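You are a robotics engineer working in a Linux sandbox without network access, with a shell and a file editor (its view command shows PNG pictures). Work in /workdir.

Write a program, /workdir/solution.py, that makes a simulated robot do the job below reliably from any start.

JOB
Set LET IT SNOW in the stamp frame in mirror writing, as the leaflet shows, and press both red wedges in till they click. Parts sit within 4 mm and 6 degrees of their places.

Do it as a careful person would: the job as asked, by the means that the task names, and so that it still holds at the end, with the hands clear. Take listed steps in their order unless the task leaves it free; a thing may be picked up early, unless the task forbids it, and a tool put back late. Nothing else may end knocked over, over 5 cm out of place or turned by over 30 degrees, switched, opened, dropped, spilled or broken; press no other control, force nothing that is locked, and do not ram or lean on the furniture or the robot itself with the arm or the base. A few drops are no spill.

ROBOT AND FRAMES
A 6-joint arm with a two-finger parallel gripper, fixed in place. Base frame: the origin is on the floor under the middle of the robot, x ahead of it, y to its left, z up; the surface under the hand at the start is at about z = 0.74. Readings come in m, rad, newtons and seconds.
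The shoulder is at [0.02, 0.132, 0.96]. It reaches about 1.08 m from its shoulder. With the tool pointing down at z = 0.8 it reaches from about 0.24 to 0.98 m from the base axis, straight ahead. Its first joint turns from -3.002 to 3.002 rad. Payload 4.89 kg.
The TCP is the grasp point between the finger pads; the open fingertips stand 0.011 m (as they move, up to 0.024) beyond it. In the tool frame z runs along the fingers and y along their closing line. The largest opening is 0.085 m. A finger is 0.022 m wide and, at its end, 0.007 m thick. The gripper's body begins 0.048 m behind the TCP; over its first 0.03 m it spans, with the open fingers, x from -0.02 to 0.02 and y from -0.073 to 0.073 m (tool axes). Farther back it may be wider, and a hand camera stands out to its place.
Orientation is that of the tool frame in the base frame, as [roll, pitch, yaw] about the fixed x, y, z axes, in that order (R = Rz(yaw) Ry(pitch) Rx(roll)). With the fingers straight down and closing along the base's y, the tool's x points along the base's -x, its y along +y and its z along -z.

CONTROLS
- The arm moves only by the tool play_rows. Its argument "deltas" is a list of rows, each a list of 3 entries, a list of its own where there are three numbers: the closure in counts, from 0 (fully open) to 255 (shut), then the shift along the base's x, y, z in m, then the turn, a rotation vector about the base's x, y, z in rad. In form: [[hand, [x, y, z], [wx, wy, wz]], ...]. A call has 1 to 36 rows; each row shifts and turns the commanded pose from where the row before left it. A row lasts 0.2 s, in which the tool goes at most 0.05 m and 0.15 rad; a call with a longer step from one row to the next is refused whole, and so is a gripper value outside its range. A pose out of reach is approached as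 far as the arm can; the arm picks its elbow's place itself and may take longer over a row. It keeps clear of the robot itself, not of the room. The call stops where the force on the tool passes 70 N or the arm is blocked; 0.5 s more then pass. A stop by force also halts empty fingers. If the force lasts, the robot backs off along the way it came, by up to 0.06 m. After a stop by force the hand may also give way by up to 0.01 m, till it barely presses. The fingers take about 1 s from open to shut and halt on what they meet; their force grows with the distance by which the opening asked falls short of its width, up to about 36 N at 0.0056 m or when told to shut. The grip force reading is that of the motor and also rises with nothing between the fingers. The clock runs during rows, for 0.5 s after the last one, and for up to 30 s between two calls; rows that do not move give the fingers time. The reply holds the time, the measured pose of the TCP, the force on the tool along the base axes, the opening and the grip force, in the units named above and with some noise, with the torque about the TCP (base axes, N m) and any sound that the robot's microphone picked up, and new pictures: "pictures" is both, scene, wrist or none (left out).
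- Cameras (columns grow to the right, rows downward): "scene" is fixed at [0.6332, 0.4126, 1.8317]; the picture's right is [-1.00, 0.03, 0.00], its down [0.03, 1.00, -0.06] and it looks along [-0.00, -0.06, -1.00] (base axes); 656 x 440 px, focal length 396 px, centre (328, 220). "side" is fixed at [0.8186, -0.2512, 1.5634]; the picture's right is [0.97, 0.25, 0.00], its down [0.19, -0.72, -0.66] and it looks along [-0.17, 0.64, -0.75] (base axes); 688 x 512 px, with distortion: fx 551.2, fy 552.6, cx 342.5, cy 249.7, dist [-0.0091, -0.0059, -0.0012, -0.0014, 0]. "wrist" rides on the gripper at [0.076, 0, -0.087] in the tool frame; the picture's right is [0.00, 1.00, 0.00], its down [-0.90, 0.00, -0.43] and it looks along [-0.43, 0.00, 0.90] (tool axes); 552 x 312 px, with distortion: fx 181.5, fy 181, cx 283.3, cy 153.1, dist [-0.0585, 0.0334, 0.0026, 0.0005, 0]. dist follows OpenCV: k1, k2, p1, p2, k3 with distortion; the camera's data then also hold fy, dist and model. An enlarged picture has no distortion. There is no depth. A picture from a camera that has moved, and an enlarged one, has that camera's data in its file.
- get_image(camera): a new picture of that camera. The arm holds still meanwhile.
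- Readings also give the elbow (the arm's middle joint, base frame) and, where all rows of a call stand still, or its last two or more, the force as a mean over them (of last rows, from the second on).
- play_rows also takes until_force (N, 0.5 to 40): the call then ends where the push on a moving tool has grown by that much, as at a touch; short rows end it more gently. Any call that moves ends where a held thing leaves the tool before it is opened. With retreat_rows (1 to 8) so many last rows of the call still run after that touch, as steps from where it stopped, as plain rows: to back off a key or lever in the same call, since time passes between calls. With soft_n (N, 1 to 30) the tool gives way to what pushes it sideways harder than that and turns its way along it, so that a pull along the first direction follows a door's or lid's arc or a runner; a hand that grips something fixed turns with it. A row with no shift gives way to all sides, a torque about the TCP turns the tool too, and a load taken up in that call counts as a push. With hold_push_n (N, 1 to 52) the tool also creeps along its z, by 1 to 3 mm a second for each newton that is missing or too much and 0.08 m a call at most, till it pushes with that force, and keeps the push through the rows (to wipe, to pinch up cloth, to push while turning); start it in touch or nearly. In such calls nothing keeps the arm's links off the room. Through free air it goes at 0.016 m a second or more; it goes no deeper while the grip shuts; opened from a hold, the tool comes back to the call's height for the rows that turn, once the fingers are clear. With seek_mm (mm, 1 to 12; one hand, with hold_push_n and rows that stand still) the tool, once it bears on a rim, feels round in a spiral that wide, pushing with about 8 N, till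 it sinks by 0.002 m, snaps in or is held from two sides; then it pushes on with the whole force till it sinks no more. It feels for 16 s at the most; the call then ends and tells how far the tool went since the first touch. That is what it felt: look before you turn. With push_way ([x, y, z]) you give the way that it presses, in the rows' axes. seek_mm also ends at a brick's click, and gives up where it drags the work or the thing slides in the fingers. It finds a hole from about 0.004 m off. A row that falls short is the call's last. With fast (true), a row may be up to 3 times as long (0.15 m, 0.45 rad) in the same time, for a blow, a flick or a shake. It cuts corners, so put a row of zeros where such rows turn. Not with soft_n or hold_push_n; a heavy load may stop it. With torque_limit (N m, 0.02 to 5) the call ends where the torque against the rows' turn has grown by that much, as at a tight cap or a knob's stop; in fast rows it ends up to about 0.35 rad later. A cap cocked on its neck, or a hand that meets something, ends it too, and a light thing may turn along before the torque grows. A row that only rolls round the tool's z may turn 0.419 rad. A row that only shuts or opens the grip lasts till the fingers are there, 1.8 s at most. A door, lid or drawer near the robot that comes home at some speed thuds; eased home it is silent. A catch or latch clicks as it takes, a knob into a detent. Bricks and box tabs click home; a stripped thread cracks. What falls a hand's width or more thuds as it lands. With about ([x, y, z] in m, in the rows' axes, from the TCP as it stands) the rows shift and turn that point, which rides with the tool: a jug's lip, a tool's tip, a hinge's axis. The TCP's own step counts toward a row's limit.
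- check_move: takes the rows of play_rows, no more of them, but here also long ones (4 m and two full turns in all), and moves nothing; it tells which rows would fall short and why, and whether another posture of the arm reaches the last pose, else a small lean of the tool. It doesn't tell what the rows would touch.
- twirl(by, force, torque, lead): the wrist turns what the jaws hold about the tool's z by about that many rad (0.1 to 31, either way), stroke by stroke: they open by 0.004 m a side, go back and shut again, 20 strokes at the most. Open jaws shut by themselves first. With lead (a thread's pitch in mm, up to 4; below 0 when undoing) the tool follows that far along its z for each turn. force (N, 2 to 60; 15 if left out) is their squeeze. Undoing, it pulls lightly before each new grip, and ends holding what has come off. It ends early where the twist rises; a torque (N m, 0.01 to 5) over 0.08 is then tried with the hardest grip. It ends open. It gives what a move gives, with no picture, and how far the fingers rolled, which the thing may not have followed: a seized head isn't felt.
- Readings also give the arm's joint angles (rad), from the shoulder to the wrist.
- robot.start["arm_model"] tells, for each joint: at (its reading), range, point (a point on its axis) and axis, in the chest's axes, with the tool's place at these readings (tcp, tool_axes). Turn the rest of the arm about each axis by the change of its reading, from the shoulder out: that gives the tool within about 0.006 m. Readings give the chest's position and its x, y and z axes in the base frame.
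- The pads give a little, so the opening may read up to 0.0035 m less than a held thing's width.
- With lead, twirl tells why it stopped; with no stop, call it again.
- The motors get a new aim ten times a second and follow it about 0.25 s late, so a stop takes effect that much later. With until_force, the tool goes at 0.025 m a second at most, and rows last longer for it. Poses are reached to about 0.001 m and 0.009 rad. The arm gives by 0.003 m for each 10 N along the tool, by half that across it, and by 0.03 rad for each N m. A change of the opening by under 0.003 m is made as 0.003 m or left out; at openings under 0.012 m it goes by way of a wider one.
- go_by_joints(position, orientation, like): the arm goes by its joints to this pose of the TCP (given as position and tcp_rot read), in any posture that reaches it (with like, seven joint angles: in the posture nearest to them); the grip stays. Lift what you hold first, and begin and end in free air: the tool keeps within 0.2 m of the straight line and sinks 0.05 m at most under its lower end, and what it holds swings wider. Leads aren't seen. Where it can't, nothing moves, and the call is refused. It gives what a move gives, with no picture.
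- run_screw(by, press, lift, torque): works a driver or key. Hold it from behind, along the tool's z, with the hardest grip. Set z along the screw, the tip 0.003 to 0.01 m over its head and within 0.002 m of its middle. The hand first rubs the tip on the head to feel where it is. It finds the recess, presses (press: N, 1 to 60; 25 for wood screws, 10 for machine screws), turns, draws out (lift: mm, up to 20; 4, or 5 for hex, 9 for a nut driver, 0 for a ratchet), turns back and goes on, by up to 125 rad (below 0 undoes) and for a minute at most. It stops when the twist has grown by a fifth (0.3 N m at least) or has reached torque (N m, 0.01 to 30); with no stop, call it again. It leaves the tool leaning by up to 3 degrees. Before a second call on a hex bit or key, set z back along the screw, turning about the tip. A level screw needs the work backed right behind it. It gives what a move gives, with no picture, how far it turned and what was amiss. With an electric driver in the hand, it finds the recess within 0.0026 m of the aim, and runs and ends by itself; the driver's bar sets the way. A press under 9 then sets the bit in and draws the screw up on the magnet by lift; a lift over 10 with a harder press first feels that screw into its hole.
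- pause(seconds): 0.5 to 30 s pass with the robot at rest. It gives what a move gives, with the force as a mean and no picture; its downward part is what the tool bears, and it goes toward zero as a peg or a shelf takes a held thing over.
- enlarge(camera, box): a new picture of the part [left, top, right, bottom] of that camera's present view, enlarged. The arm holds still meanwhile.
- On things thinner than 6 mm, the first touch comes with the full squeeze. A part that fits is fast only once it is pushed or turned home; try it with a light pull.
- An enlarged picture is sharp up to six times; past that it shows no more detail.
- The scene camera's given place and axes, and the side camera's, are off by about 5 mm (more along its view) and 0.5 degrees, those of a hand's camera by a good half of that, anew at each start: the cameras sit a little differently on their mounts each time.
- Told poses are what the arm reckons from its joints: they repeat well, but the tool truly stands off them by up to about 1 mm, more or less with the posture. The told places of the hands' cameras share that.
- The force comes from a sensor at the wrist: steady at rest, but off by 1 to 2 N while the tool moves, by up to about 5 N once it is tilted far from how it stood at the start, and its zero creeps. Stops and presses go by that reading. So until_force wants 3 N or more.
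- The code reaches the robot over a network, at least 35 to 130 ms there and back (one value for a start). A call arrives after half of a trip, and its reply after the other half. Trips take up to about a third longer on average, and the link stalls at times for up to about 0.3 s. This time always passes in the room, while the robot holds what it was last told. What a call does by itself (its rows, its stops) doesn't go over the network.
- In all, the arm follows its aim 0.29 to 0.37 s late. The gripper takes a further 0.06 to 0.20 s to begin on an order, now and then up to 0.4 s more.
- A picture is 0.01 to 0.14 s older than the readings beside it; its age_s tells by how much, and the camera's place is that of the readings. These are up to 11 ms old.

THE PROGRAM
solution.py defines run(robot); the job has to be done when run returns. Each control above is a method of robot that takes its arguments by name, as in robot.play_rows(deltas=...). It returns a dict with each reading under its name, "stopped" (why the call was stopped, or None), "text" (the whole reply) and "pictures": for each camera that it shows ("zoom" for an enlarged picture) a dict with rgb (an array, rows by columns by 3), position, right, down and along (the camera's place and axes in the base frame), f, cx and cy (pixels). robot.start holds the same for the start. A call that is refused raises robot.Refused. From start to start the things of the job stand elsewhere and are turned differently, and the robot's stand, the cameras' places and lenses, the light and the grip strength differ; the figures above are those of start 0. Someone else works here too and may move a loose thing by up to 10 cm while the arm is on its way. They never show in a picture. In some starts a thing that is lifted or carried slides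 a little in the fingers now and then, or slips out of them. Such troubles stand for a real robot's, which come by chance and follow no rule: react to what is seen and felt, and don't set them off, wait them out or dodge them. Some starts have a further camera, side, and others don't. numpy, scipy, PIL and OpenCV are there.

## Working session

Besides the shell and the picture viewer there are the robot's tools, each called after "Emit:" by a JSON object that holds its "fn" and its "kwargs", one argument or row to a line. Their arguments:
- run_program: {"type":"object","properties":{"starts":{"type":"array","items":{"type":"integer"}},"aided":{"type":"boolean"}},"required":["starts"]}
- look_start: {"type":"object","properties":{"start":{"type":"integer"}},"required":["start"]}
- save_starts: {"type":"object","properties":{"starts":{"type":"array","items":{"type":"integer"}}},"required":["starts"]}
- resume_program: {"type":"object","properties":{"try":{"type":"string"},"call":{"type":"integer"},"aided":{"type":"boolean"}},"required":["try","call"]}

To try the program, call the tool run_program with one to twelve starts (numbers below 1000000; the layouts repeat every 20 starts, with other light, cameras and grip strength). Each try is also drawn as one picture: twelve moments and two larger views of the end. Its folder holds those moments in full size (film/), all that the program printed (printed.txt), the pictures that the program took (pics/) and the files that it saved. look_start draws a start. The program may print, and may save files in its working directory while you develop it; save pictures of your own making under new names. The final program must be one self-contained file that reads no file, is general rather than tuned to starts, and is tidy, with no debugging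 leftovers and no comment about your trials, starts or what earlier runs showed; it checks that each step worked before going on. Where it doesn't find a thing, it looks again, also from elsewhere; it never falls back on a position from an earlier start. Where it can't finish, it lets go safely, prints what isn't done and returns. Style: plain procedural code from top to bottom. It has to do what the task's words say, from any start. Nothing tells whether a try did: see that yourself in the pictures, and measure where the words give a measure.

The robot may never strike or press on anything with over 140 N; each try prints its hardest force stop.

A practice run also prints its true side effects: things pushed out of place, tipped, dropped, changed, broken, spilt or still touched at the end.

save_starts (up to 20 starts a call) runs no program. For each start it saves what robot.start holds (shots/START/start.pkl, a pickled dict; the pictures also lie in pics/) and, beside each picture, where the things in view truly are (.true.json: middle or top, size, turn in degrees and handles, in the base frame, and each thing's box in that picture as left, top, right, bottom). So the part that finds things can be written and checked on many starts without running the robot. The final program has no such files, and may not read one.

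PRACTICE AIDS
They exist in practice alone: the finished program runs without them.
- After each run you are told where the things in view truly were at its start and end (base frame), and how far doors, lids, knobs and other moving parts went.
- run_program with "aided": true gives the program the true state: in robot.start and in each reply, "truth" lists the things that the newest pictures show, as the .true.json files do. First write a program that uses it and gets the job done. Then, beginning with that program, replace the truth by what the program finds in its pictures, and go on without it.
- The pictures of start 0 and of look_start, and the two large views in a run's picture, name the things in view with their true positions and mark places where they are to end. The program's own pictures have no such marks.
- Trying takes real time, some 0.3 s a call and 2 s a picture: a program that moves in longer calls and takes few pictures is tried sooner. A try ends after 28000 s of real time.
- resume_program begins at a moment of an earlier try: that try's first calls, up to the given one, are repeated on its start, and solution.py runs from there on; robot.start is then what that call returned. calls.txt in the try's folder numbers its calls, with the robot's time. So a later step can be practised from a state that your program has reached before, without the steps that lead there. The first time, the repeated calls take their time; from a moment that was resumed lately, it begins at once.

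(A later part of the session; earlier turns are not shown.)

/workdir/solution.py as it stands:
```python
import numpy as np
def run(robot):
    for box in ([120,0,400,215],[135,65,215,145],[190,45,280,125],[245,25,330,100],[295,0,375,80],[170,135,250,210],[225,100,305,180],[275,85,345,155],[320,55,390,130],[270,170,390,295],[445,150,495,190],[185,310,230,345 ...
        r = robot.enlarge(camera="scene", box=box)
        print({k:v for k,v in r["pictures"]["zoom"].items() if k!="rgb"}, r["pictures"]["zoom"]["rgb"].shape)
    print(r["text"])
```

Emit:
{"fn": "run_program", "kwargs": {
  "starts": [1],
  "aided": true
}}

```text
start 1: the program ran to its end; ended at 1 s after 12 calls; force stops 0; side effects: none; picture: runs/003_start1/film.png
truly, at the start (base frame, m): stamp frame middle [0.612, -0.171, 0.749], turned -62.0 degrees; letter l stamp middle [0.547, 0.061, 0.759], turned 11.0 degrees; letter e stamp middle [0.526, -0.384, 0.759], turned 175.0 degrees; letter t stamp middle [0.632, 0.178, 0.759], turned 84.0 degrees; blank spacer middle [0.639, -0.33, 0.757], turned -131.0 degrees; letter i stamp middle [0.559, -0.524, 0.759], turned -101.0 degrees; letter t stamp middle [0.578, 0.173, 0.759], turned 144.0 degrees; snowflake stamp middle [0.504, 0.086, 0.759], turned 89.0 degrees; letter s stamp middle [0.538, -0.48, 0.759], turned -102.0 degrees; letter n stamp middle [0.523, 0.162, 0.759], turned -106.0 degrees; letter o stamp middle [0.581, -0.369, 0.759], turned 62.0 degrees; letter w stamp middle [0.653, 0.129, 0.759], turned 76.0 degrees; snowflake stamp middle [0.52, -0.326, 0.759], turned -88.0 degrees; spacing bar middle [0.698, 0.125, 0.752], turned -92.0 degrees; spacing bar middle [0.699, -0.453, 0.752], turned -90.0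 degrees; locking wedge middle [0.565, 0.111, 0.753], turned -36.0 degrees
truly, at the end (base frame, m): stamp frame middle [0.612, -0.171, 0.749], turned -62.0 degrees; letter l stamp middle [0.547, 0.061, 0.759], turned 11.0 degrees; letter e stamp middle [0.526, -0.384, 0.759], turned 175.0 degrees; letter t stamp middle [0.632, 0.178, 0.759], turned 84.0 degrees; blank spacer middle [0.639, -0.33, 0.757], turned -131.0 degrees; letter i stamp middle [0.559, -0.524, 0.759], turned -101.0 degrees; letter t stamp middle [0.578, 0.173, 0.759], turned 144.0 degrees; snowflake stamp middle [0.504, 0.086, 0.759], turned 89.0 degrees; letter s stamp middle [0.538, -0.48, 0.759], turned -102.0 degrees; letter n stamp middle [0.523, 0.162, 0.759], turned -106.0 degrees; letter o stamp middle [0.581, -0.369, 0.759], turned 62.0 degrees; letter w stamp middle [0.653, 0.129, 0.759], turned 76.0 degrees; snowflake stamp middle [0.52, -0.326, 0.759], turned -88.0 degrees; spacing bar middle [0.698, 0.125, 0.752], turned -92.0 degrees; spacing bar middle [0.699, -0.453, 0.752], turned -90.0 degrees; locking wedge middle [0.565, 0.111, 0.753], turned -36.0 degrees
4]), 'right': array([-0.4991, -0.8666,  0.    ]), 'down': array([-0.8217,  0.4732, -0.3176]), 'along': array([ 0.2752, -0.1585, -0.9482]), 'f': 3324.4, 'cx': 839.5, 'cy': 962.5, 'age_s': 0.093} (440, 656, 3)
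{'position': array([0.3219, 0.0052, 1.8254]), 'right': array([-0.4991, -0.8666,  0.    ]), 'down': array([-0.8217,  0.4732, -0.3176]), 'along': array([ 0.2752, -0.1585, -0.9482]), 'f': 3546.1, 'cx': 565.6, 'cy': 1144.0, 'age_s': 0.086} (440, 656, 3)
{'position': array([0.3219, 0.0052, 1.8254]), 'right': array([-0.4991, -0.8666,  0.    ]), 'down': array([-0.8217,  0.4732, -0.3176]), 'along': array([ 0.2752, -0.1585, -0.9482]), 'f': 3324.4, 'cx': 289.5, 'cy': 1210.0, 'age_s': 0.09} (440, 656, 3)
{'position': array([0.3219, 0.0052, 1.8254]), 'right': array([-0.4991, -0.8666,  0.    ]), 'down': array([-0.8217,  0.4732, -0.3176]), 'along': array([ 0.2752, -0.1585, -0.9482]), 'f': 3546.1, 'cx': 1020.3, 'cy': 498.7, 'age_s': 0.093} (440, 656, 3)
{'position': array([0.3219, 0.0052, 1.8254]), 'right': array([-0.4991, -0.8666,  0.    ]), 'down': array([-0.8217,  0.4732, -0.3176]), 'along': array([ 0.2752, -0.1585, -0.9482]), 'f': 3324.4, 'cx': 674.5, 'cy': 660.0, 'age_s': 0.096} (440, 656, 3)
{'position': array([0.3219, 0.0052, 1.8254]), 'right': array([-0.4991, -0.8666,  0.    ]), 'down': array([-0.8217,  0.4732, -0.3176]), 'along': array([ 0.2752, -0.1585, -0.9482]), 'f': 3799.4, 'cx': 441.1, 'cy': 848.6, 'age_s': 0.1} (440, 656, 3)
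{'position': array([0.3219, 0.0052, 1.8254]), 'right': array([-0.4991, -0.8666,  0.    ]), 'down': array([-0.8217,  0.4732, -0.3176]), 'along': array([ 0.2752, -0.1585, -0.9482]), 'f': 3546.1, 'cx': 169.6, 'cy': 968.0, 'age_s': 0.103} (440, 656, 3)
{'position': array([0.3219, 0.0052, 1.8254]), 'right': array([-0.4991, -0.8666,  0.    ]), 'down': array([-0.8217,  0.4732, -0.3176]), 'along': array([ 0.2752, -0.1585, -0.9482]), 'f': 2127.6, 'cx': 321.0, 'cy': 176.0, 'age_s': 0.116} (440, 656, 3)
{'position': array([0.3219, 0.0052, 1.8254]), 'right': array([-0.4991, -0.8666,  0.    ]), 'down': array([-0.8217,  0.4732, -0.3176]), 'along': array([ 0.2752, -0.1585, -0.9482]), 'f': 6648.9, 'cx': -1234.0, 'cy': 770.0, 'age_s': 0.11} (440, 656, 3)
{'position': array([0.3219, 0.0052, 1.8254]), 'right': array([-0.4991, -0.8666,  0.    ]), 'down': array([-0.8217,  0.4732, -0.3176]), 'along': array([ 0.2752, -0.1585, -0.9482]), 'f': 7598.7, 'cx': 1842.9, 'cy': -1131.4, 'age_s': 0.113} (440, 656, 3)
12.57 times; it has an f, cx and cy of its own
```

```bash
cd /workdir; cat > mont.py <<'E'
import sys
from PIL import Image
def mont(files,out,cols=3,scale=1.0):
    ims=[Image.open(f).convert('RGB') for f in files]
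    if scale!=1: ims=[i.resize((int(i.width*scale),int(i.height*scale)),Image.LANCZOS) for i in ims]
    w=max(i.width for i in ims);h=max(i.height for i in ims)
    rows=(len(ims)+cols-1)//cols
    W=Image.new('RGB',(w*cols,h*rows))
    for j,im in enumerate(ims): W.paste(im,((j%cols)*w,(j//cols)*h))
    W.save(out)
if __name__=='__main__':
    mont(sys.argv[4:],sys.argv[1],int(sys.argv[2]),float(sys.argv[3]))
E
P=runs/003_start1/pics; python3 mont.py pics/a.png 3 1 $P/00[3-8]_zoom.png;  python3 mont.py pics/b.png 2 1 $P/009_zoom.png $P/01[0-2]_zoom.png
```

```text
(no output)
```

View /workdir/pics/a.png

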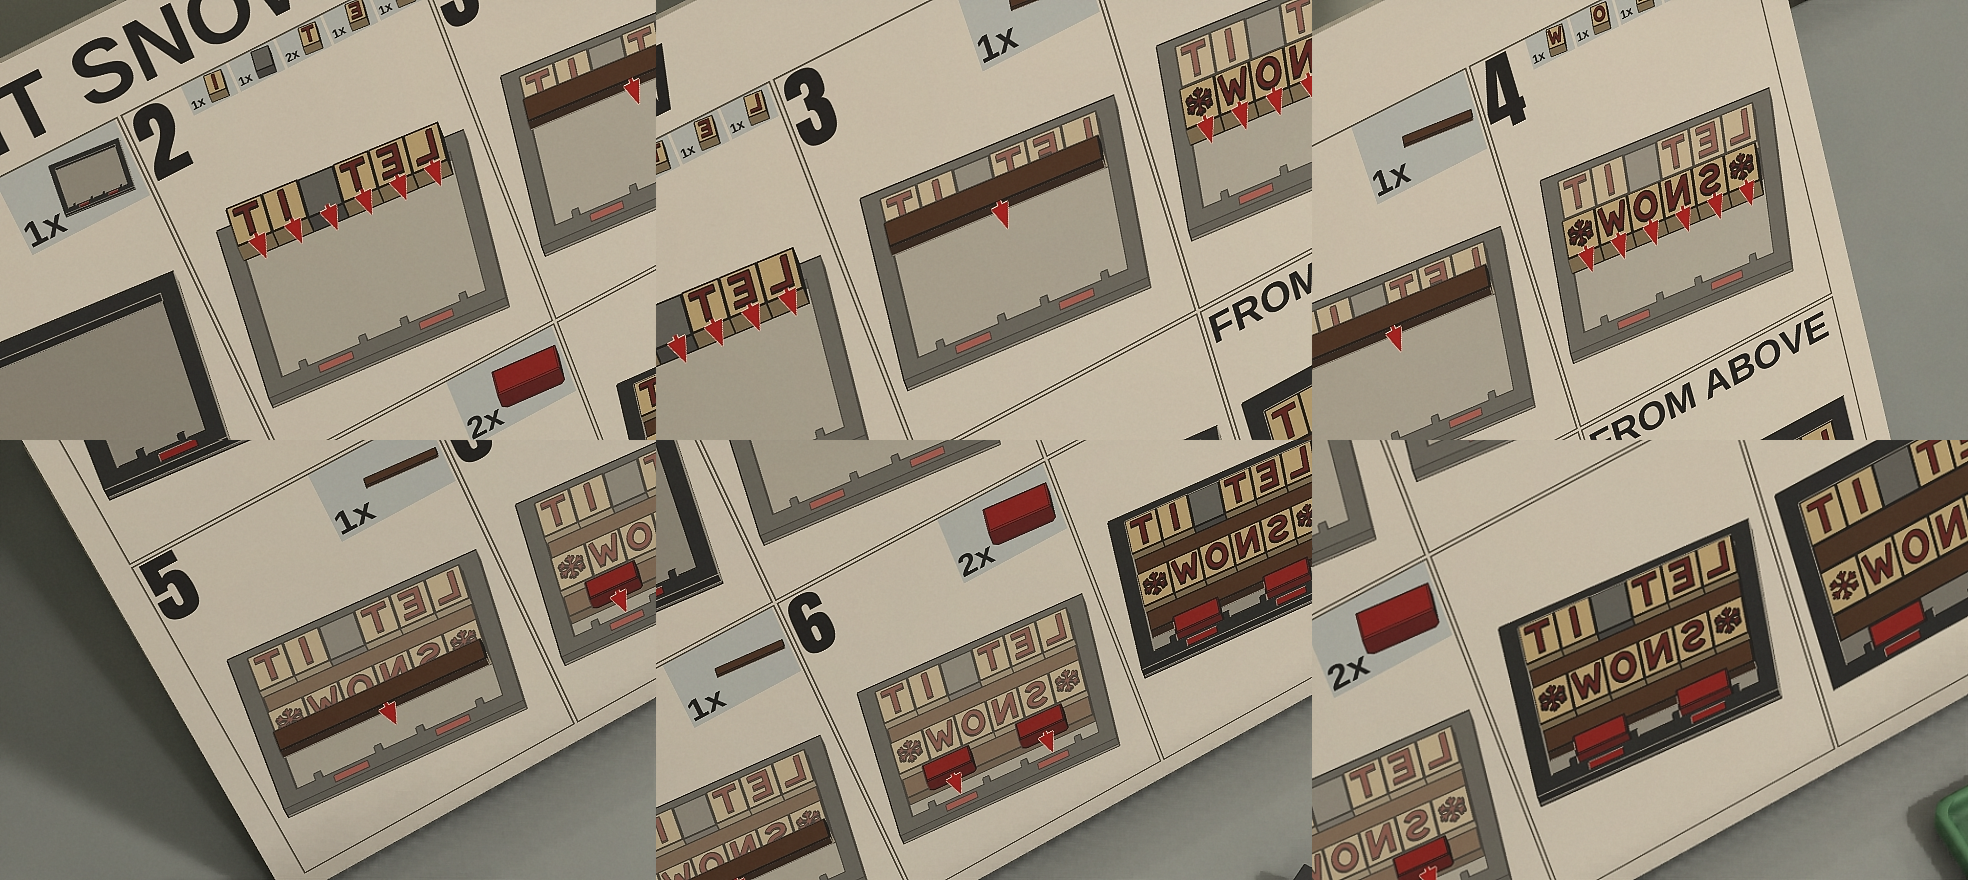

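View /workdir/pics/b.png

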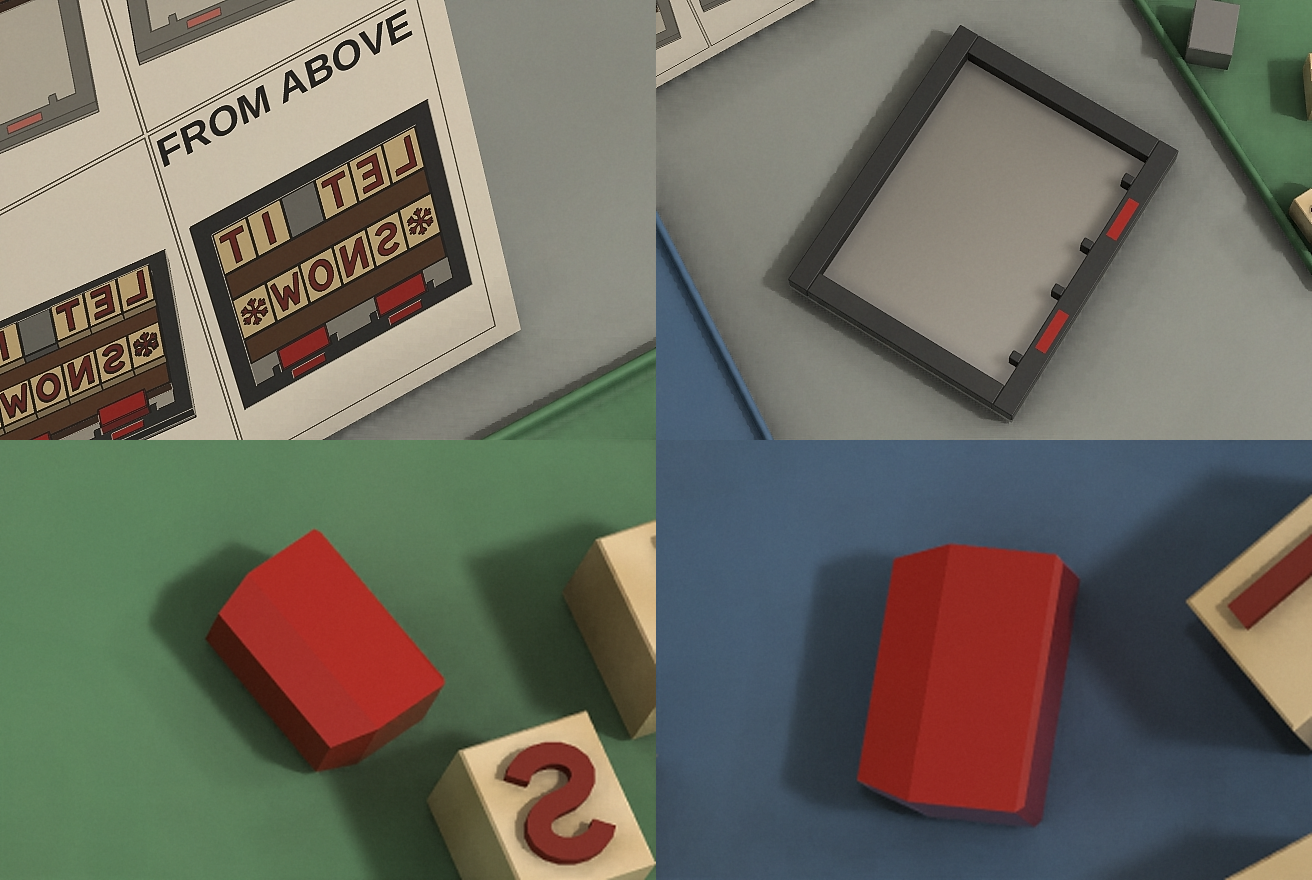

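View /workdir/pics/m6.png

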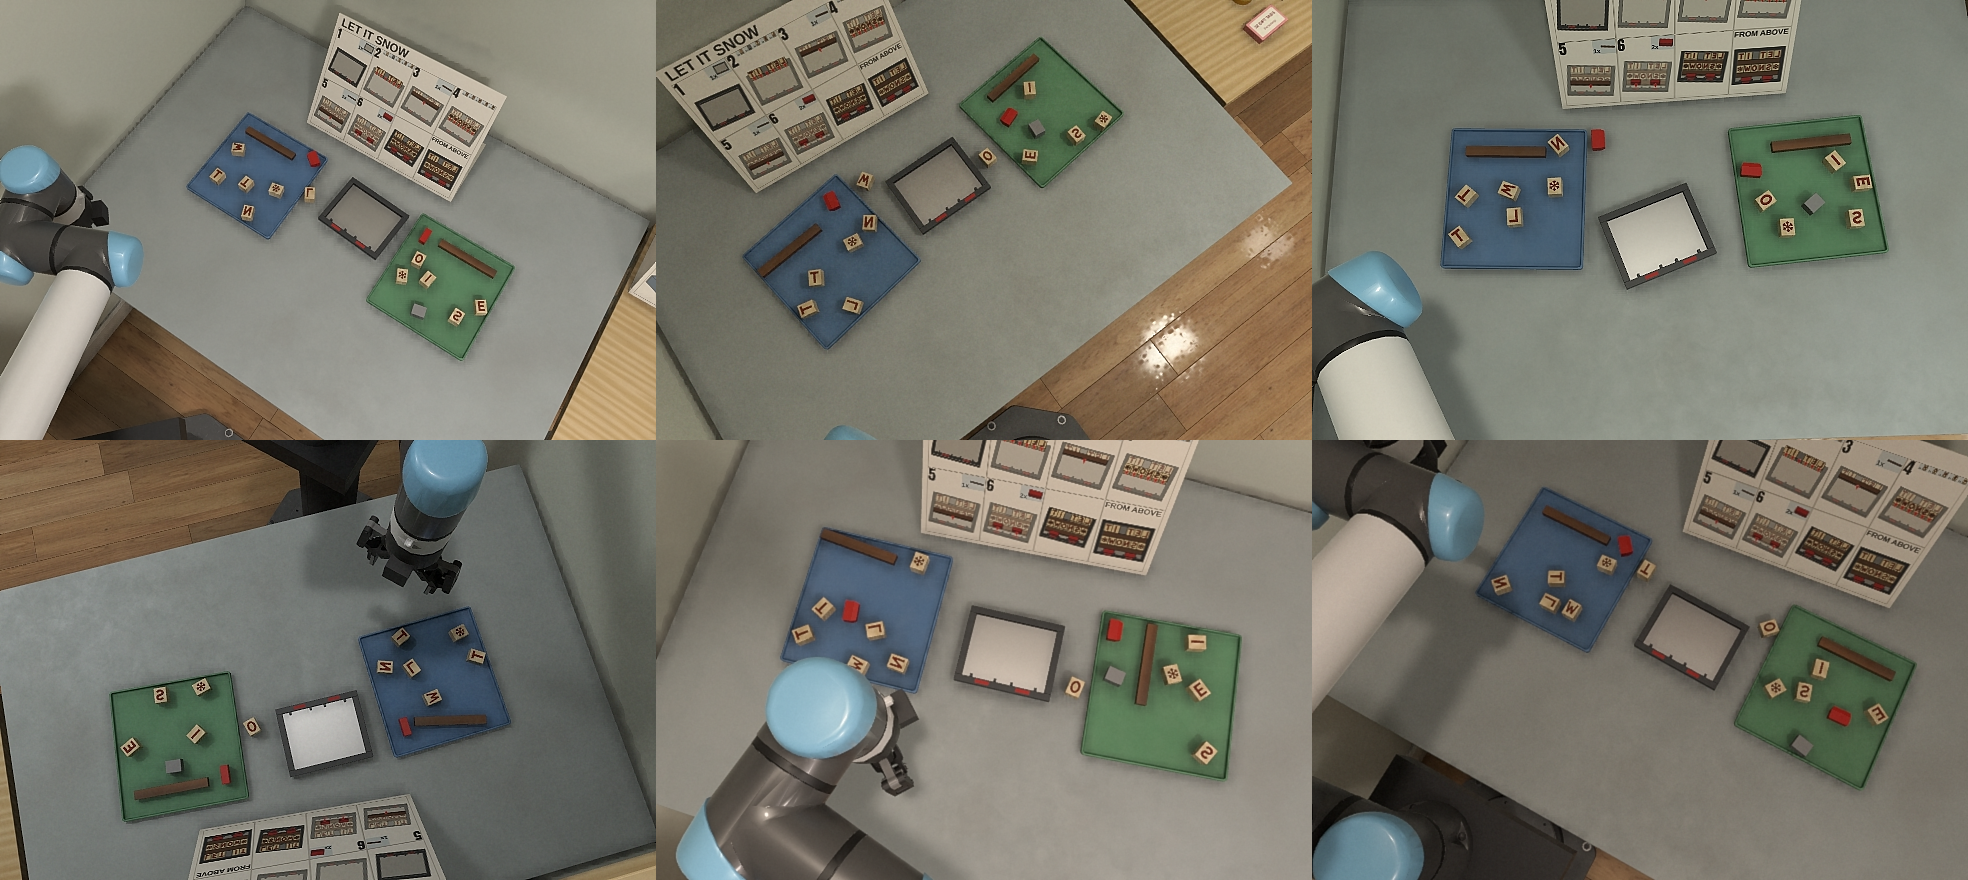

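View /workdir/pics/m12.png

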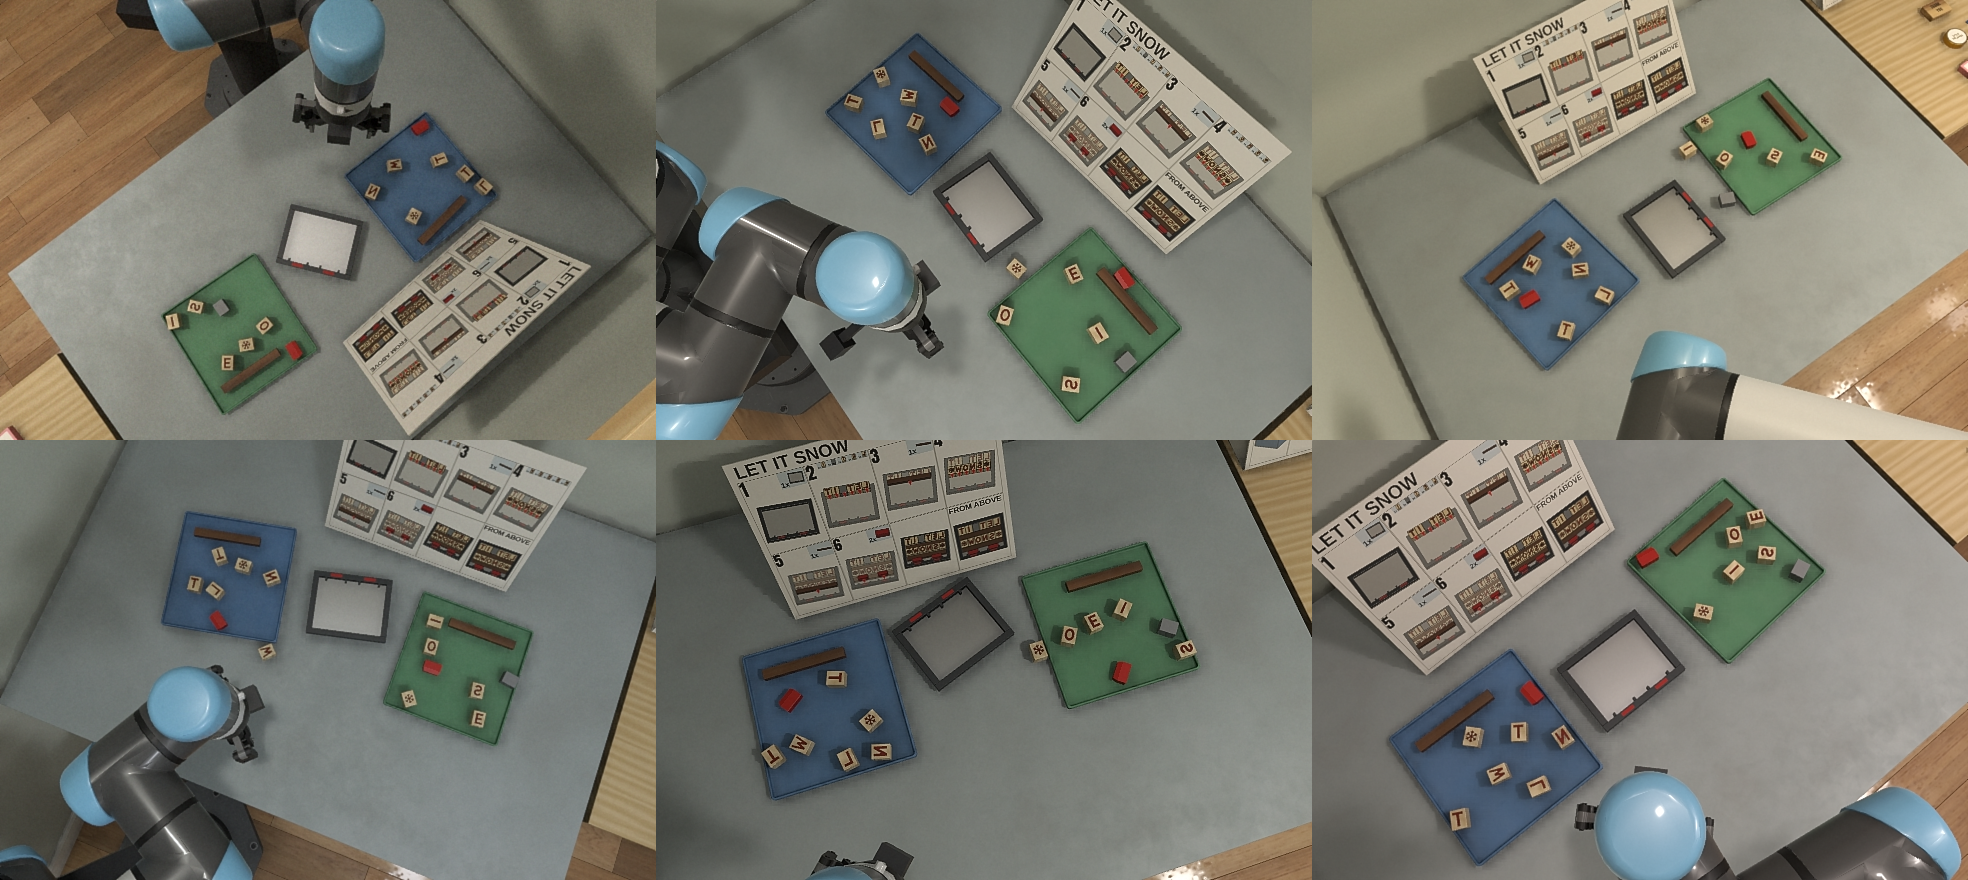

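```bash
cd /workdir; python3 - <<'E'
import json,pickle,numpy as np,cv2
def poly(t):
    a=np.radians(t['yaw']);s=t['size'];sx,sy=s[0],(s[2] if t['tilt'] else s[1])
    R=np.array([[np.cos(a),-np.sin(a)],[np.sin(a),np.cos(a)]])
    return np.array([[-1,-1],[1,-1],[1,1],[-1,1]])*[sx/2,sy/2]@R.T+t['centre'][:2]
def dist(A,B):
    def d(P,Q): return min(-cv2.pointPolygonTest((Q*1000).astype(np.float32),tuple(map(float,p*1000)),True) for p in P)
    return min(d(A,B),d(B,A))
for i in range(20):
    T=json.load(open(f'shots/{i}/pics/000_scene.true.json'))['things']
    out=[]
    for a in range(len(T)):
        for b in range(a):
            out.append((dist(poly(T[a]),poly(T[b])),T[a]['name'],T[b]['name']))
    out.sort()
    r=[np.hypot(*t['centre'][:2]) for t in T]
    print(i,'r %.2f..%.2f'%(min(r),max(r)),[(round(d,1),a[:9],b[:9]) for d,a,b in out[:3]], 'offtray',[t['name'] for t in T[1:] if t['foot_top_z'][0]!=0.745])
E
```

```text
0 r 0.67..0.98 [(14.4, 'snowflake', 'letter s '), (17.6, 'letter t ', 'letter t '), (18.8, 'letter w ', 'letter t ')] offtray ['letter i stamp']
1 r 0.51..0.83 [(13.6, 'snowflake', 'letter l '), (14.9, 'letter s ', 'letter i '), (18.8, 'letter n ', 'letter t ')] offtray []
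2 r 0.74..0.95 [(15.0, 'letter t ', 'letter t '), (15.7, 'letter w ', 'letter l '), (17.8, 'letter w ', 'letter n ')] offtray []
3 r 0.55..0.87 [(10.7, 'locking w', 'snowflake'), (16.7, 'letter w ', 'letter l '), (17.0, 'snowflake', 'letter l ')] offtray []
4 r 0.72..0.94 [(13.7, 'letter t ', 'letter l '), (17.1, 'letter w ', 'snowflake'), (21.7, 'spacing b', 'snowflake')] offtray []
5 r 0.61..0.96 [(10.4, 'letter o ', 'letter s '), (12.4, 'letter t ', 'letter t '), (13.4, 'letter i ', 'blank spa')] offtray []
6 r 0.68..0.92 [(18.1, 'letter o ', 'letter i '), (20.1, 'snowflake', 'letter o '), (25.4, 'letter s ', 'letter e ')] offtray ['letter l stamp']
7 r 0.61..0.96 [(12.2, 'letter n ', 'snowflake'), (18.4, 'letter o ', 'stamp fra'), (19.0, 'spacing b', 'letter i ')] offtray ['letter o stamp', 'letter w stamp']
8 r 0.64..0.87 [(6.6, 'spacing b', 'letter n '), (13.9, 'spacing b', 'letter i '), (16.3, 'letter w ', 'letter l ')] offtray ['locking wedge']
9 r 0.56..0.90 [(12.6, 'locking w', 'spacing b'), (20.2, 'spacing b', 'blank spa'), (20.8, 'letter n ', 'letter l ')] offtray ['letter o stamp']
10 r 0.66..0.99 [(15.8, 'snowflake', 'letter e '), (16.8, 'spacing b', 'snowflake'), (17.3, 'locking w', 'letter t ')] offtray ['letter o stamp']
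11 r 0.53..0.86 [(12.7, 'locking w', 'spacing b'), (15.6, 'letter w ', 'letter l '), (17.4, 'letter o ', 'stamp fra')] offtray ['letter t stamp', 'letter o stamp']
12 r 0.62..0.95 [(15.1, 'spacing b', 'letter e '), (17.6, 'snowflake', 'letter e '), (20.1, 'letter s ', 'blank spa')] offtray []
13 r 0.54..0.87 [(8.5, 'locking w', 'spacing b'), (18.7, 'letter n ', 'letter t '), (22.4, 'letter w ', 'letter t ')] offtray ['snowflake stamp']
14 r 0.57..0.81 [(10.7, 'locking w', 'letter t '), (14.1, 'spacing b', 'letter w '), (20.2, 'letter n ', 'snowflake')] offtray ['blank spacer', 'letter i stamp']
15 r 0.65..0.98 [(14.2, 'letter t ', 'letter l '), (15.4, 'spacing b', 'letter i '), (20.0, 'spacing b', 'letter t ')] offtray ['letter w stamp']
16 r 0.71..0.99 [(17.7, 'letter w ', 'letter t '), (17.8, 'letter s ', 'blank spa'), (19.9, 'letter o ', 'letter e ')] offtray ['snowflake stamp']
17 r 0.64..0.90 [(15.1, 'spacing b', 'snowflake'), (20.6, 'letter o ', 'letter e '), (27.2, 'spacing b', 'letter o ')] offtray []
18 r 0.68..0.94 [(25.0, 'letter s ', 'letter i '), (25.8, 'spacing b', 'letter l '), (27.3, 'blank spa', 'letter e ')] offtray ['snowflake stamp', 'locking wedge']
19 r 0.65..0.95 [(8.3, 'locking w', 'letter w '), (14.5, 'locking w', 'snowflake'), (16.0, 'spacing b', 'letter o ')] offtray []
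```

```bash
cd /workdir; cat > explib.py <<'E'
import numpy as np, pickle
from scipy.spatial.transform import Rotation as Rot
class Arm:
    def __init__(s,robot):
        s.r=robot; s.last=robot.start; s.hand=0; s.log=[]
    def pose(s):
        return np.array(s.last["position"]), Rot.from_euler("xyz",s.last["tcp_rot"]).as_matrix()
    def rows(s,rows,**k):
        s.last=s.r.play_rows(deltas=rows,**k); return s.last
    def go(s,p,R=None,step=0.04,hand=None,still=1,**k):
        if hand is not None: s.hand=hand
        p0,R0=s.pose(); R=R0 if R is None else R
        d=np.array(p)-p0; w=Rot.from_matrix(R@R0.T).as_rotvec()
        n=max(1,int(np.ceil(max(np.linalg.norm(d)/step,np.linalg.norm(w)/0.14))))
        rows=[[s.hand,list(d/n),list(w/n)]]*n+[[s.hand,[0,0,0],[0,0,0]]]*still
        for i in range(0,len(rows),36): s.rows(rows[i:i+36],**k)
        return s.last
    def grip(s,h):
        s.hand=h; return s.rows([[h,[0,0,0],[0,0,0]]]*2)
    def zoom(s,cam,box,tag=""):
        r=s.r.enlarge(camera=cam,box=box); s.log.append((tag,{k:v for k,v in r.items()},s.pose())); return r
    def shot(s,cam,tag=""):
        r=s.r.get_image(camera=cam); s.log.append((tag,{k:v for k,v in r.items()},s.pose())); return r
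    def save(s,f="log.pkl"): pickle.dump(s.log,open(f,"wb"))
    def say(s,t=""):
        l=s.last; print(t,"t=%.1f"%l["clock"],l["position"],l["tcp_rot"],"F",l["wrist_force"],"M",l["moment"],"w",l["grip_width"],l["grip_force"],l["stopped"])
def down(yaw):
    c,s=np.cos(yaw),np.sin(yaw)
    return np.array([[c,s,0],[s,-c,0],[0,0,-1.0]])
def thing(r,name,k=0): return [t for t in r["truth"] if t["name"]==name][k]
E
cat > e1.py <<'E'
def run(robot):
    a=Arm(robot)
    print(type(robot.start["truth"]), str(robot.start["truth"])[:600])
    tr=robot.start["truth"]
    f=np.array([0.612,-0.171,0.749]); fy=np.radians(-62)
    a.go([f[0],f[1],0.95],down(np.pi)); a.say()
    print(a.last["text"])
    a.go([f[0],f[1],0.95],down(fy+np.pi)); a.say()
    r=a.shot("wrist"); print(r.keys(), r["text"]); print(r.get("truth"))
    a.go([f[0],f[1],0.85],down(fy+np.pi)); a.say()
    a.shot("wrist")
    a.zoom("wrist",[183,80,383,260])
    for h in (60,100,140,160,180,200,220,255):
        a.grip(h); a.say(h)
        if h in (140,255): a.shot("wrist")
    a.grip(0)
    for dx in (0.0,0.03):
      for yaw in (0,np.pi/2,np.pi):
        R=down(fy+np.pi+yaw)
        a.go(np.array([f[0],f[1],0.83+dx])-R[:,0]*0.03,R); a.say()
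        a.shot("wrist")
        a.zoom("wrist",[110,30,456,225])
    a.save()
E
cat explib.py e1.py > solution.py
```

```text
(no output)
```

Emit:
{"fn": "run_program", "kwargs": {
  "starts": [1],
  "aided": true
}}

```text
start 1: the program ran to its end; ended at 42 s after 35 calls; force stops 0; side effects: none; picture: runs/004_start1/film.png
truly, at the start (base frame, m): stamp frame middle [0.612, -0.171, 0.749], turned -62.0 degrees; letter l stamp middle [0.547, 0.061, 0.759], turned 11.0 degrees; letter e stamp middle [0.526, -0.384, 0.759], turned 175.0 degrees; letter t stamp middle [0.632, 0.178, 0.759], turned 84.0 degrees; blank spacer middle [0.639, -0.33, 0.757], turned -131.0 degrees; letter i stamp middle [0.559, -0.524, 0.759], turned -101.0 degrees; letter t stamp middle [0.578, 0.173, 0.759], turned 144.0 degrees; snowflake stamp middle [0.504, 0.086, 0.759], turned 89.0 degrees; letter s stamp middle [0.538, -0.48, 0.759], turned -102.0 degrees; letter n stamp middle [0.523, 0.162, 0.759], turned -106.0 degrees; letter o stamp middle [0.581, -0.369, 0.759], turned 62.0 degrees; letter w stamp middle [0.653, 0.129, 0.759], turned 76.0 degrees; snowflake stamp middle [0.52, -0.326, 0.759], turned -88.0 degrees; spacing bar middle [0.698, 0.125, 0.752], turned -92.0 degrees; spacing bar middle [0.699, -0.453, 0.752], turned -90.0 degrees; locking wedge middle [0.565, 0.111, 0.753], turned -36.0 degrees
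truly, at the end (base frame, m): stamp frame middle [0.612, -0.171, 0.749], turned -62.0 degrees; letter l stamp middle [0.547, 0.061, 0.759], turned 11.0 degrees; letter e stamp middle [0.526, -0.384, 0.759], turned 175.0 degrees; letter t stamp middle [0.632, 0.178, 0.759], turned 84.0 degrees; blank spacer middle [0.639, -0.33, 0.757], turned -131.0 degrees; letter i stamp middle [0.559, -0.524, 0.759], turned -101.0 degrees; letter t stamp middle [0.578, 0.173, 0.759], turned 144.0 degrees; snowflake stamp middle [0.504, 0.086, 0.759], turned 89.0 degrees; letter s stamp middle [0.538, -0.48, 0.759], turned -102.0 degrees; letter n stamp middle [0.523, 0.162, 0.759], turned -106.0 degrees; letter o stamp middle [0.581, -0.369, 0.759], turned 62.0 degrees; letter w stamp middle [0.653, 0.129, 0.759], turned 76.0 degrees; snowflake stamp middle [0.52, -0.326, 0.759], turned -88.0 degrees; spacing bar middle [0.698, 0.125, 0.752], turned -92.0 degrees; spacing bar middle [0.699, -0.453, 0.752], turned -90.0 degrees; locking wedge middle [0.565, 0.111, 0.753], turned -36.0 degrees
, 'foot_top_z': [0.745, 0.772]}, {'name': 'letter w stamp', 'centre': [0.653, 0.129, 0.759], 'size': [0.024, 0.03, 0.028], 'yaw': 76.0, 'tilt': 0, 'foot_top_z': [0.745, 0.772]}, {'name': 'snowflake stamp', 'centre': [0.52, -0.326, 0.759], 'size': [0.024, 0.03, 0.028], 'yaw': -88.0, 'tilt': 0, 'foot_top_z': [0.745, 0.772]}, {'name': 'spacing bar', 'centre': [0.698, 0.125, 0.752], 'size': [0.145, 0.018, 0.015], 'yaw': -92.0, 'tilt': 0, 'foot_top_z': [0.745, 0.76]}, {'name': 'spacing bar', 'centre': [0.699, -0.453, 0.752], 'size': [0.145, 0.018, 0.015], 'yaw': -90.0, 'tilt': 0, 'foot_top_z': [0.745, 0.76]}, {'name': 'locking wedge', 'centre': [0.565, 0.111, 0.753], 'size': [0.036, 0.016, 0.024],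 'yaw': -36.0, 'tilt': 90, 'foot_top_z': [0.745, 0.761]}]
 t=7.7 [0.6124, -0.1713, 0.8496] [-3.14, 0.004, 2.063] F [0.3, 0.0, -0.1] M [0.0, 0.04, 0.02] w 0.0851 0.0 None
60 t=9.1 [0.6123, -0.1713, 0.8497] [-3.14, 0.005, 2.063] F [0.2, -0.2, -0.2] M [0.02, 0.03, 0.02] w 0.0652 0.0 None
100 t=10.4 [0.6123, -0.1713, 0.8497] [-3.14, 0.005, 2.063] F [0.2, 0.0, -0.2] M [-0.01, 0.02, 0.02] w 0.0524 0.1 None
140 t=11.8 [0.6123, -0.1713, 0.8497] [-3.14, 0.005, 2.063] F [0.2, -0.2, 0.2] M [0.02, 0.03, 0.02] w 0.0384 0.1 None
160 t=13.2 [0.6123, -0.1713, 0.8497] [-3.14, 0.005, 2.063] F [0.2, -0.1, -0.2] M [0.0, 0.03, 0.02] w 0.0325 0.1 None
180 t=14.5 [0.6123, -0.1713, 0.8497] [-3.14, 0.005, 2.063] F [0.2, -0.1, 0.0] M [0.01, 0.02, 0.03] w 0.0253 0.0 None
200 t=15.9 [0.6123, -0.1713, 0.8497] [-3.14, 0.005, 2.063] F [0.3, -0.3, -0.2] M [0.03, 0.04, 0.02] w 0.0184 0.2 None
220 t=17.2 [0.6123, -0.1713, 0.8497] [-3.14, 0.005, 2.063] F [0.3, -0.2, -0.1] M [0.01, 0.04, 0.03] w 0.0112 0.0 None
255 t=18.7 [0.6123, -0.1713, 0.8497] [-3.14, 0.005, 2.063] F [0.3, 0.0, -0.1] M [0.0, 0.04, 0.02] w 0.0 27.7 None
 t=22.1 [0.626, -0.1981, 0.8299] [3.136, -0.002, 2.056] F [0.3, 0.2, 0.5] M [-0.06, 0.04, 0.0] w 0.0851 0.0 None
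 t=25.5 [0.638, -0.1572, 0.8298] [-3.14, 0.0, -2.651] F [0.3, -0.5, -0.1] M [0.06, 0.03, -0.02] w 0.0851 0.1 None
 t=28.9 [0.5985, -0.144, 0.8299] [-3.141, -0.005, -1.084] F [0.4, -0.2, -0.2] M [0.03, 0.05, -0.01] w 0.0851 0.1 None
 t=34.5 [0.6261, -0.1963, 0.8602] [3.141, 0.005, 2.063] F [-0.1, 0.2, -0.2] M [-0.05, -0.02, 0.0] w 0.0851 0.0 None
 t=38.0 [0.6375, -0.1566, 0.8605] [-3.136, 0.002, -2.658] F [0.3, -0.6, -0.3] M [0.06, 0.02, 0.0] w 0.0851 0.0 None
 t=41.4 [0.5984, -0.1452, 0.8599] [-3.14, -0.002, -1.08] F [0.4, -0.1, -0.3] M [0.02, 0.06, -0.02] w 0.0851 0.0 None
```

```bash
cd /workdir; ls runs/004_start1 runs/004_start1/pics; cut -c1-700 runs/004_start1/printed.txt | head -32; P=runs/004_start1/pics; python3 mont.py pics/a.png 3 1.15 $(ls $P/*.png | grep -v 000_ | head -12)
```

```text
runs/004_start1:
calls.txt
film
film.png
log.pkl
pics
printed.txt
solution.py

runs/004_start1/pics:
000_scene.json
000_scene.png
000_side.json
000_side.png
000_wrist.json
000_wrist.png
004_wrist.json
004_wrist.png
006_wrist.json
006_wrist.png
007_zoom.json
007_zoom.png
012_wrist.json
012_wrist.png
019_wrist.json
019_wrist.png
022_wrist.json
022_wrist.png
023_zoom.json
023_zoom.png
026_wrist.json
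026_wrist.png
027_zoom.json
027_zoom.png
030_wrist.json
030_wrist.png
031_zoom.json
031_zoom.png
034_wrist.json
034_wrist.png
035_zoom.json
035_zoom.png
037_wrist.json
037_wrist.png
038_zoom.json
038_zoom.png
041_wrist.json
041_wrist.png
042_zoom.json
042_zoom.png
<class 'list'> [{'name': 'stamp frame', 'centre': [0.612, -0.171, 0.749], 'size': [0.17, 0.138, 0.018], 'yaw': -62.0, 'tilt': 0, 'foot_top_z': [0.74, 0.758]}, {'name': 'letter l stamp', 'centre': [0.547, 0.061, 0.759], 'size': [0.024, 0.03, 0.028], 'yaw': 11.0, 'tilt': 0, 'foot_top_z': [0.745, 0.772]}, {'name': 'letter e stamp', 'centre': [0.526, -0.384, 0.759], 'size': [0.024, 0.03, 0.028], 'yaw': 175.0, 'tilt': 0, 'foot_top_z': [0.745, 0.772]}, {'name': 'letter t stamp', 'centre': [0.632, 0.178, 0.759], 'size': [0.024, 0.03, 0.028], 'yaw': 84.0, 'tilt': 0, 'foot_top_z': [0.745, 0.772]}, {'name': 'blank spa
 t=3.7 [0.6125, -0.1714, 0.9493] [3.14, -0.002, 3.138] F [0.1, 0.0, 0.1] M [-0.02, 0.04, 0.0] w 0.0851 0.1 None
clock: 3.7
position: [0.6125, -0.1714, 0.9493]
tcp_rot: [3.14, -0.002, 3.138]
wrist_force: [0.1, 0.0, 0.1]
moment: [-0.02, 0.04, 0.0]
grip_width: 0.0851
grip_force: 0.1
joint angles: [-0.534, 0.271, 0.0, 1.772, 2.04, 1.569, -0.532]
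elbow: [0.161, -0.0521, 1.3689]
joints allow a turn about the tool's z of: [3.491, -2.443]
chest position: [0.0001, -0.0, 0.96]
chest axes: [[1.0, -0.0001, 0.0], [0.0001, 1.0, 0.0], [0.0, 0.0, 1.0]]
 t=6.1 [0.6116, -0.1707, 0.9502] [-3.138, 0.0, 2.061] F [0.2, 0.1, -0.2] M [-0.02, 0.04, 0.01] w 0.0851 0.0 None
dict_keys(['stopped', 'text', 'taken', 'truth', 'pictures']) taken
[{'name': 'stamp frame', 'centre': [0.612, -0.171, 0.749], 'size': [0.17, 0.138, 0.018], 'yaw': -62.0, 'tilt': 0, 'foot_top_z': [0.74, 0.758]}, {'name': 'letter l stamp', 'centre': [0.547, 0.061, 0.759], 'size': [0.024, 0.03, 0.028], 'yaw': 11.0, 'tilt': 0, 'foot_top_z': [0.745, 0.772]}, {'name': 'letter e stamp', 'centre': [0.526, -0.384, 0.759], 'size': [0.024, 0.03, 0.028], 'yaw': 175.0, 'tilt': 0, 'foot_top_z': [0.745, 0.772]}, {'name': 'letter t stamp', 'centre': [0.632, 0.178, 0.759], 'size': [0.024, 0.03, 0.028], 'yaw': 84.0, 'tilt': 0, 'foot_top_z': [0.745, 0.772]}, {'name': 'blank spacer', 'centre': [0.639, -0.33, 0.757], 'size': [0.024, 0.03, 0.024], 'yaw': -131.0, 'tilt': 0, 'foot
 t=7.7 [0.6124, -0.1713, 0.8496] [-3.14, 0.004, 2.063] F [0.3, 0.0, -0.1] M [0.0, 0.04, 0.02] w 0.0851 0.0 None
60 t=9.1 [0.6123, -0.1713, 0.8497] [-3.14, 0.005, 2.063] F [0.2, -0.2, -0.2] M [0.02, 0.03, 0.02] w 0.0652 0.0 None
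100 t=10.4 [0.6123, -0.1713, 0.8497] [-3.14, 0.005, 2.063] F [0.2, 0.0, -0.2] M [-0.01, 0.02, 0.02] w 0.0524 0.1 None
140 t=11.8 [0.6123, -0.1713, 0.8497] [-3.14, 0.005, 2.063] F [0.2, -0.2, 0.2] M [0.02, 0.03, 0.02] w 0.0384 0.1 None
160 t=13.2 [0.6123, -0.1713, 0.8497] [-3.14, 0.005, 2.063] F [0.2, -0.1, -0.2] M [0.0, 0.03, 0.02] w 0.0325 0.1 None
180 t=14.5 [0.6123, -0.1713, 0.8497] [-3.14, 0.005, 2.063] F [0.2, -0.1, 0.0] M [0.01, 0.02, 0.03] w 0.0253 0.0 None
200 t=15.9 [0.6123, -0.1713, 0.8497] [-3.14, 0.005, 2.063] F [0.3, -0.3, -0.2] M [0.03, 0.04, 0.02] w 0.0184 0.2 None
220 t=17.2 [0.6123, -0.1713, 0.8497] [-3.14, 0.005, 2.063] F [0.3, -0.2, -0.1] M [0.01, 0.04, 0.03] w 0.0112 0.0 None
255 t=18.7 [0.6123, -0.1713, 0.8497] [-3.14, 0.005, 2.063] F [0.3, 0.0, -0.1] M [0.0, 0.04, 0.02] w 0.0 27.7 None
 t=22.1 [0.626, -0.1981, 0.8299] [3.136, -0.002, 2.056] F [0.3, 0.2, 0.5] M [-0.06, 0.04, 0.0] w 0.0851 0.0 None
 t=25.5 [0.638, -0.1572, 0.8298] [-3.14, 0.0, -2.651] F [0.3, -0.5, -0.1] M [0.06, 0.03, -0.02] w 0.0851 0.1 None
 t=28.9 [0.5985, -0.144, 0.8299] [-3.141, -0.005, -1.084] F [0.4, -0.2, -0.2] M [0.03, 0.05, -0.01] w 0.0851 0.1 None
 t=34.5 [0.6261, -0.1963, 0.8602] [3.141, 0.005, 2.063] F [-0.1, 0.2, -0.2] M [-0.05, -0.02, 0.0] w 0.0851 0.0 None
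 t=38.0 [0.6375, -0.1566, 0.8605] [-3.136, 0.002, -2.658] F [0.3, -0.6, -0.3] M [0.06, 0.02, 0.0] w 0.0851 0.0 None
 t=41.4 [0.5984, -0.1452, 0.8599] [-3.14, -0.002, -1.08] F [0.4, -0.1, -0.3] M [0.02, 0.06, -0.02] w 0.0851 0.0 None
```

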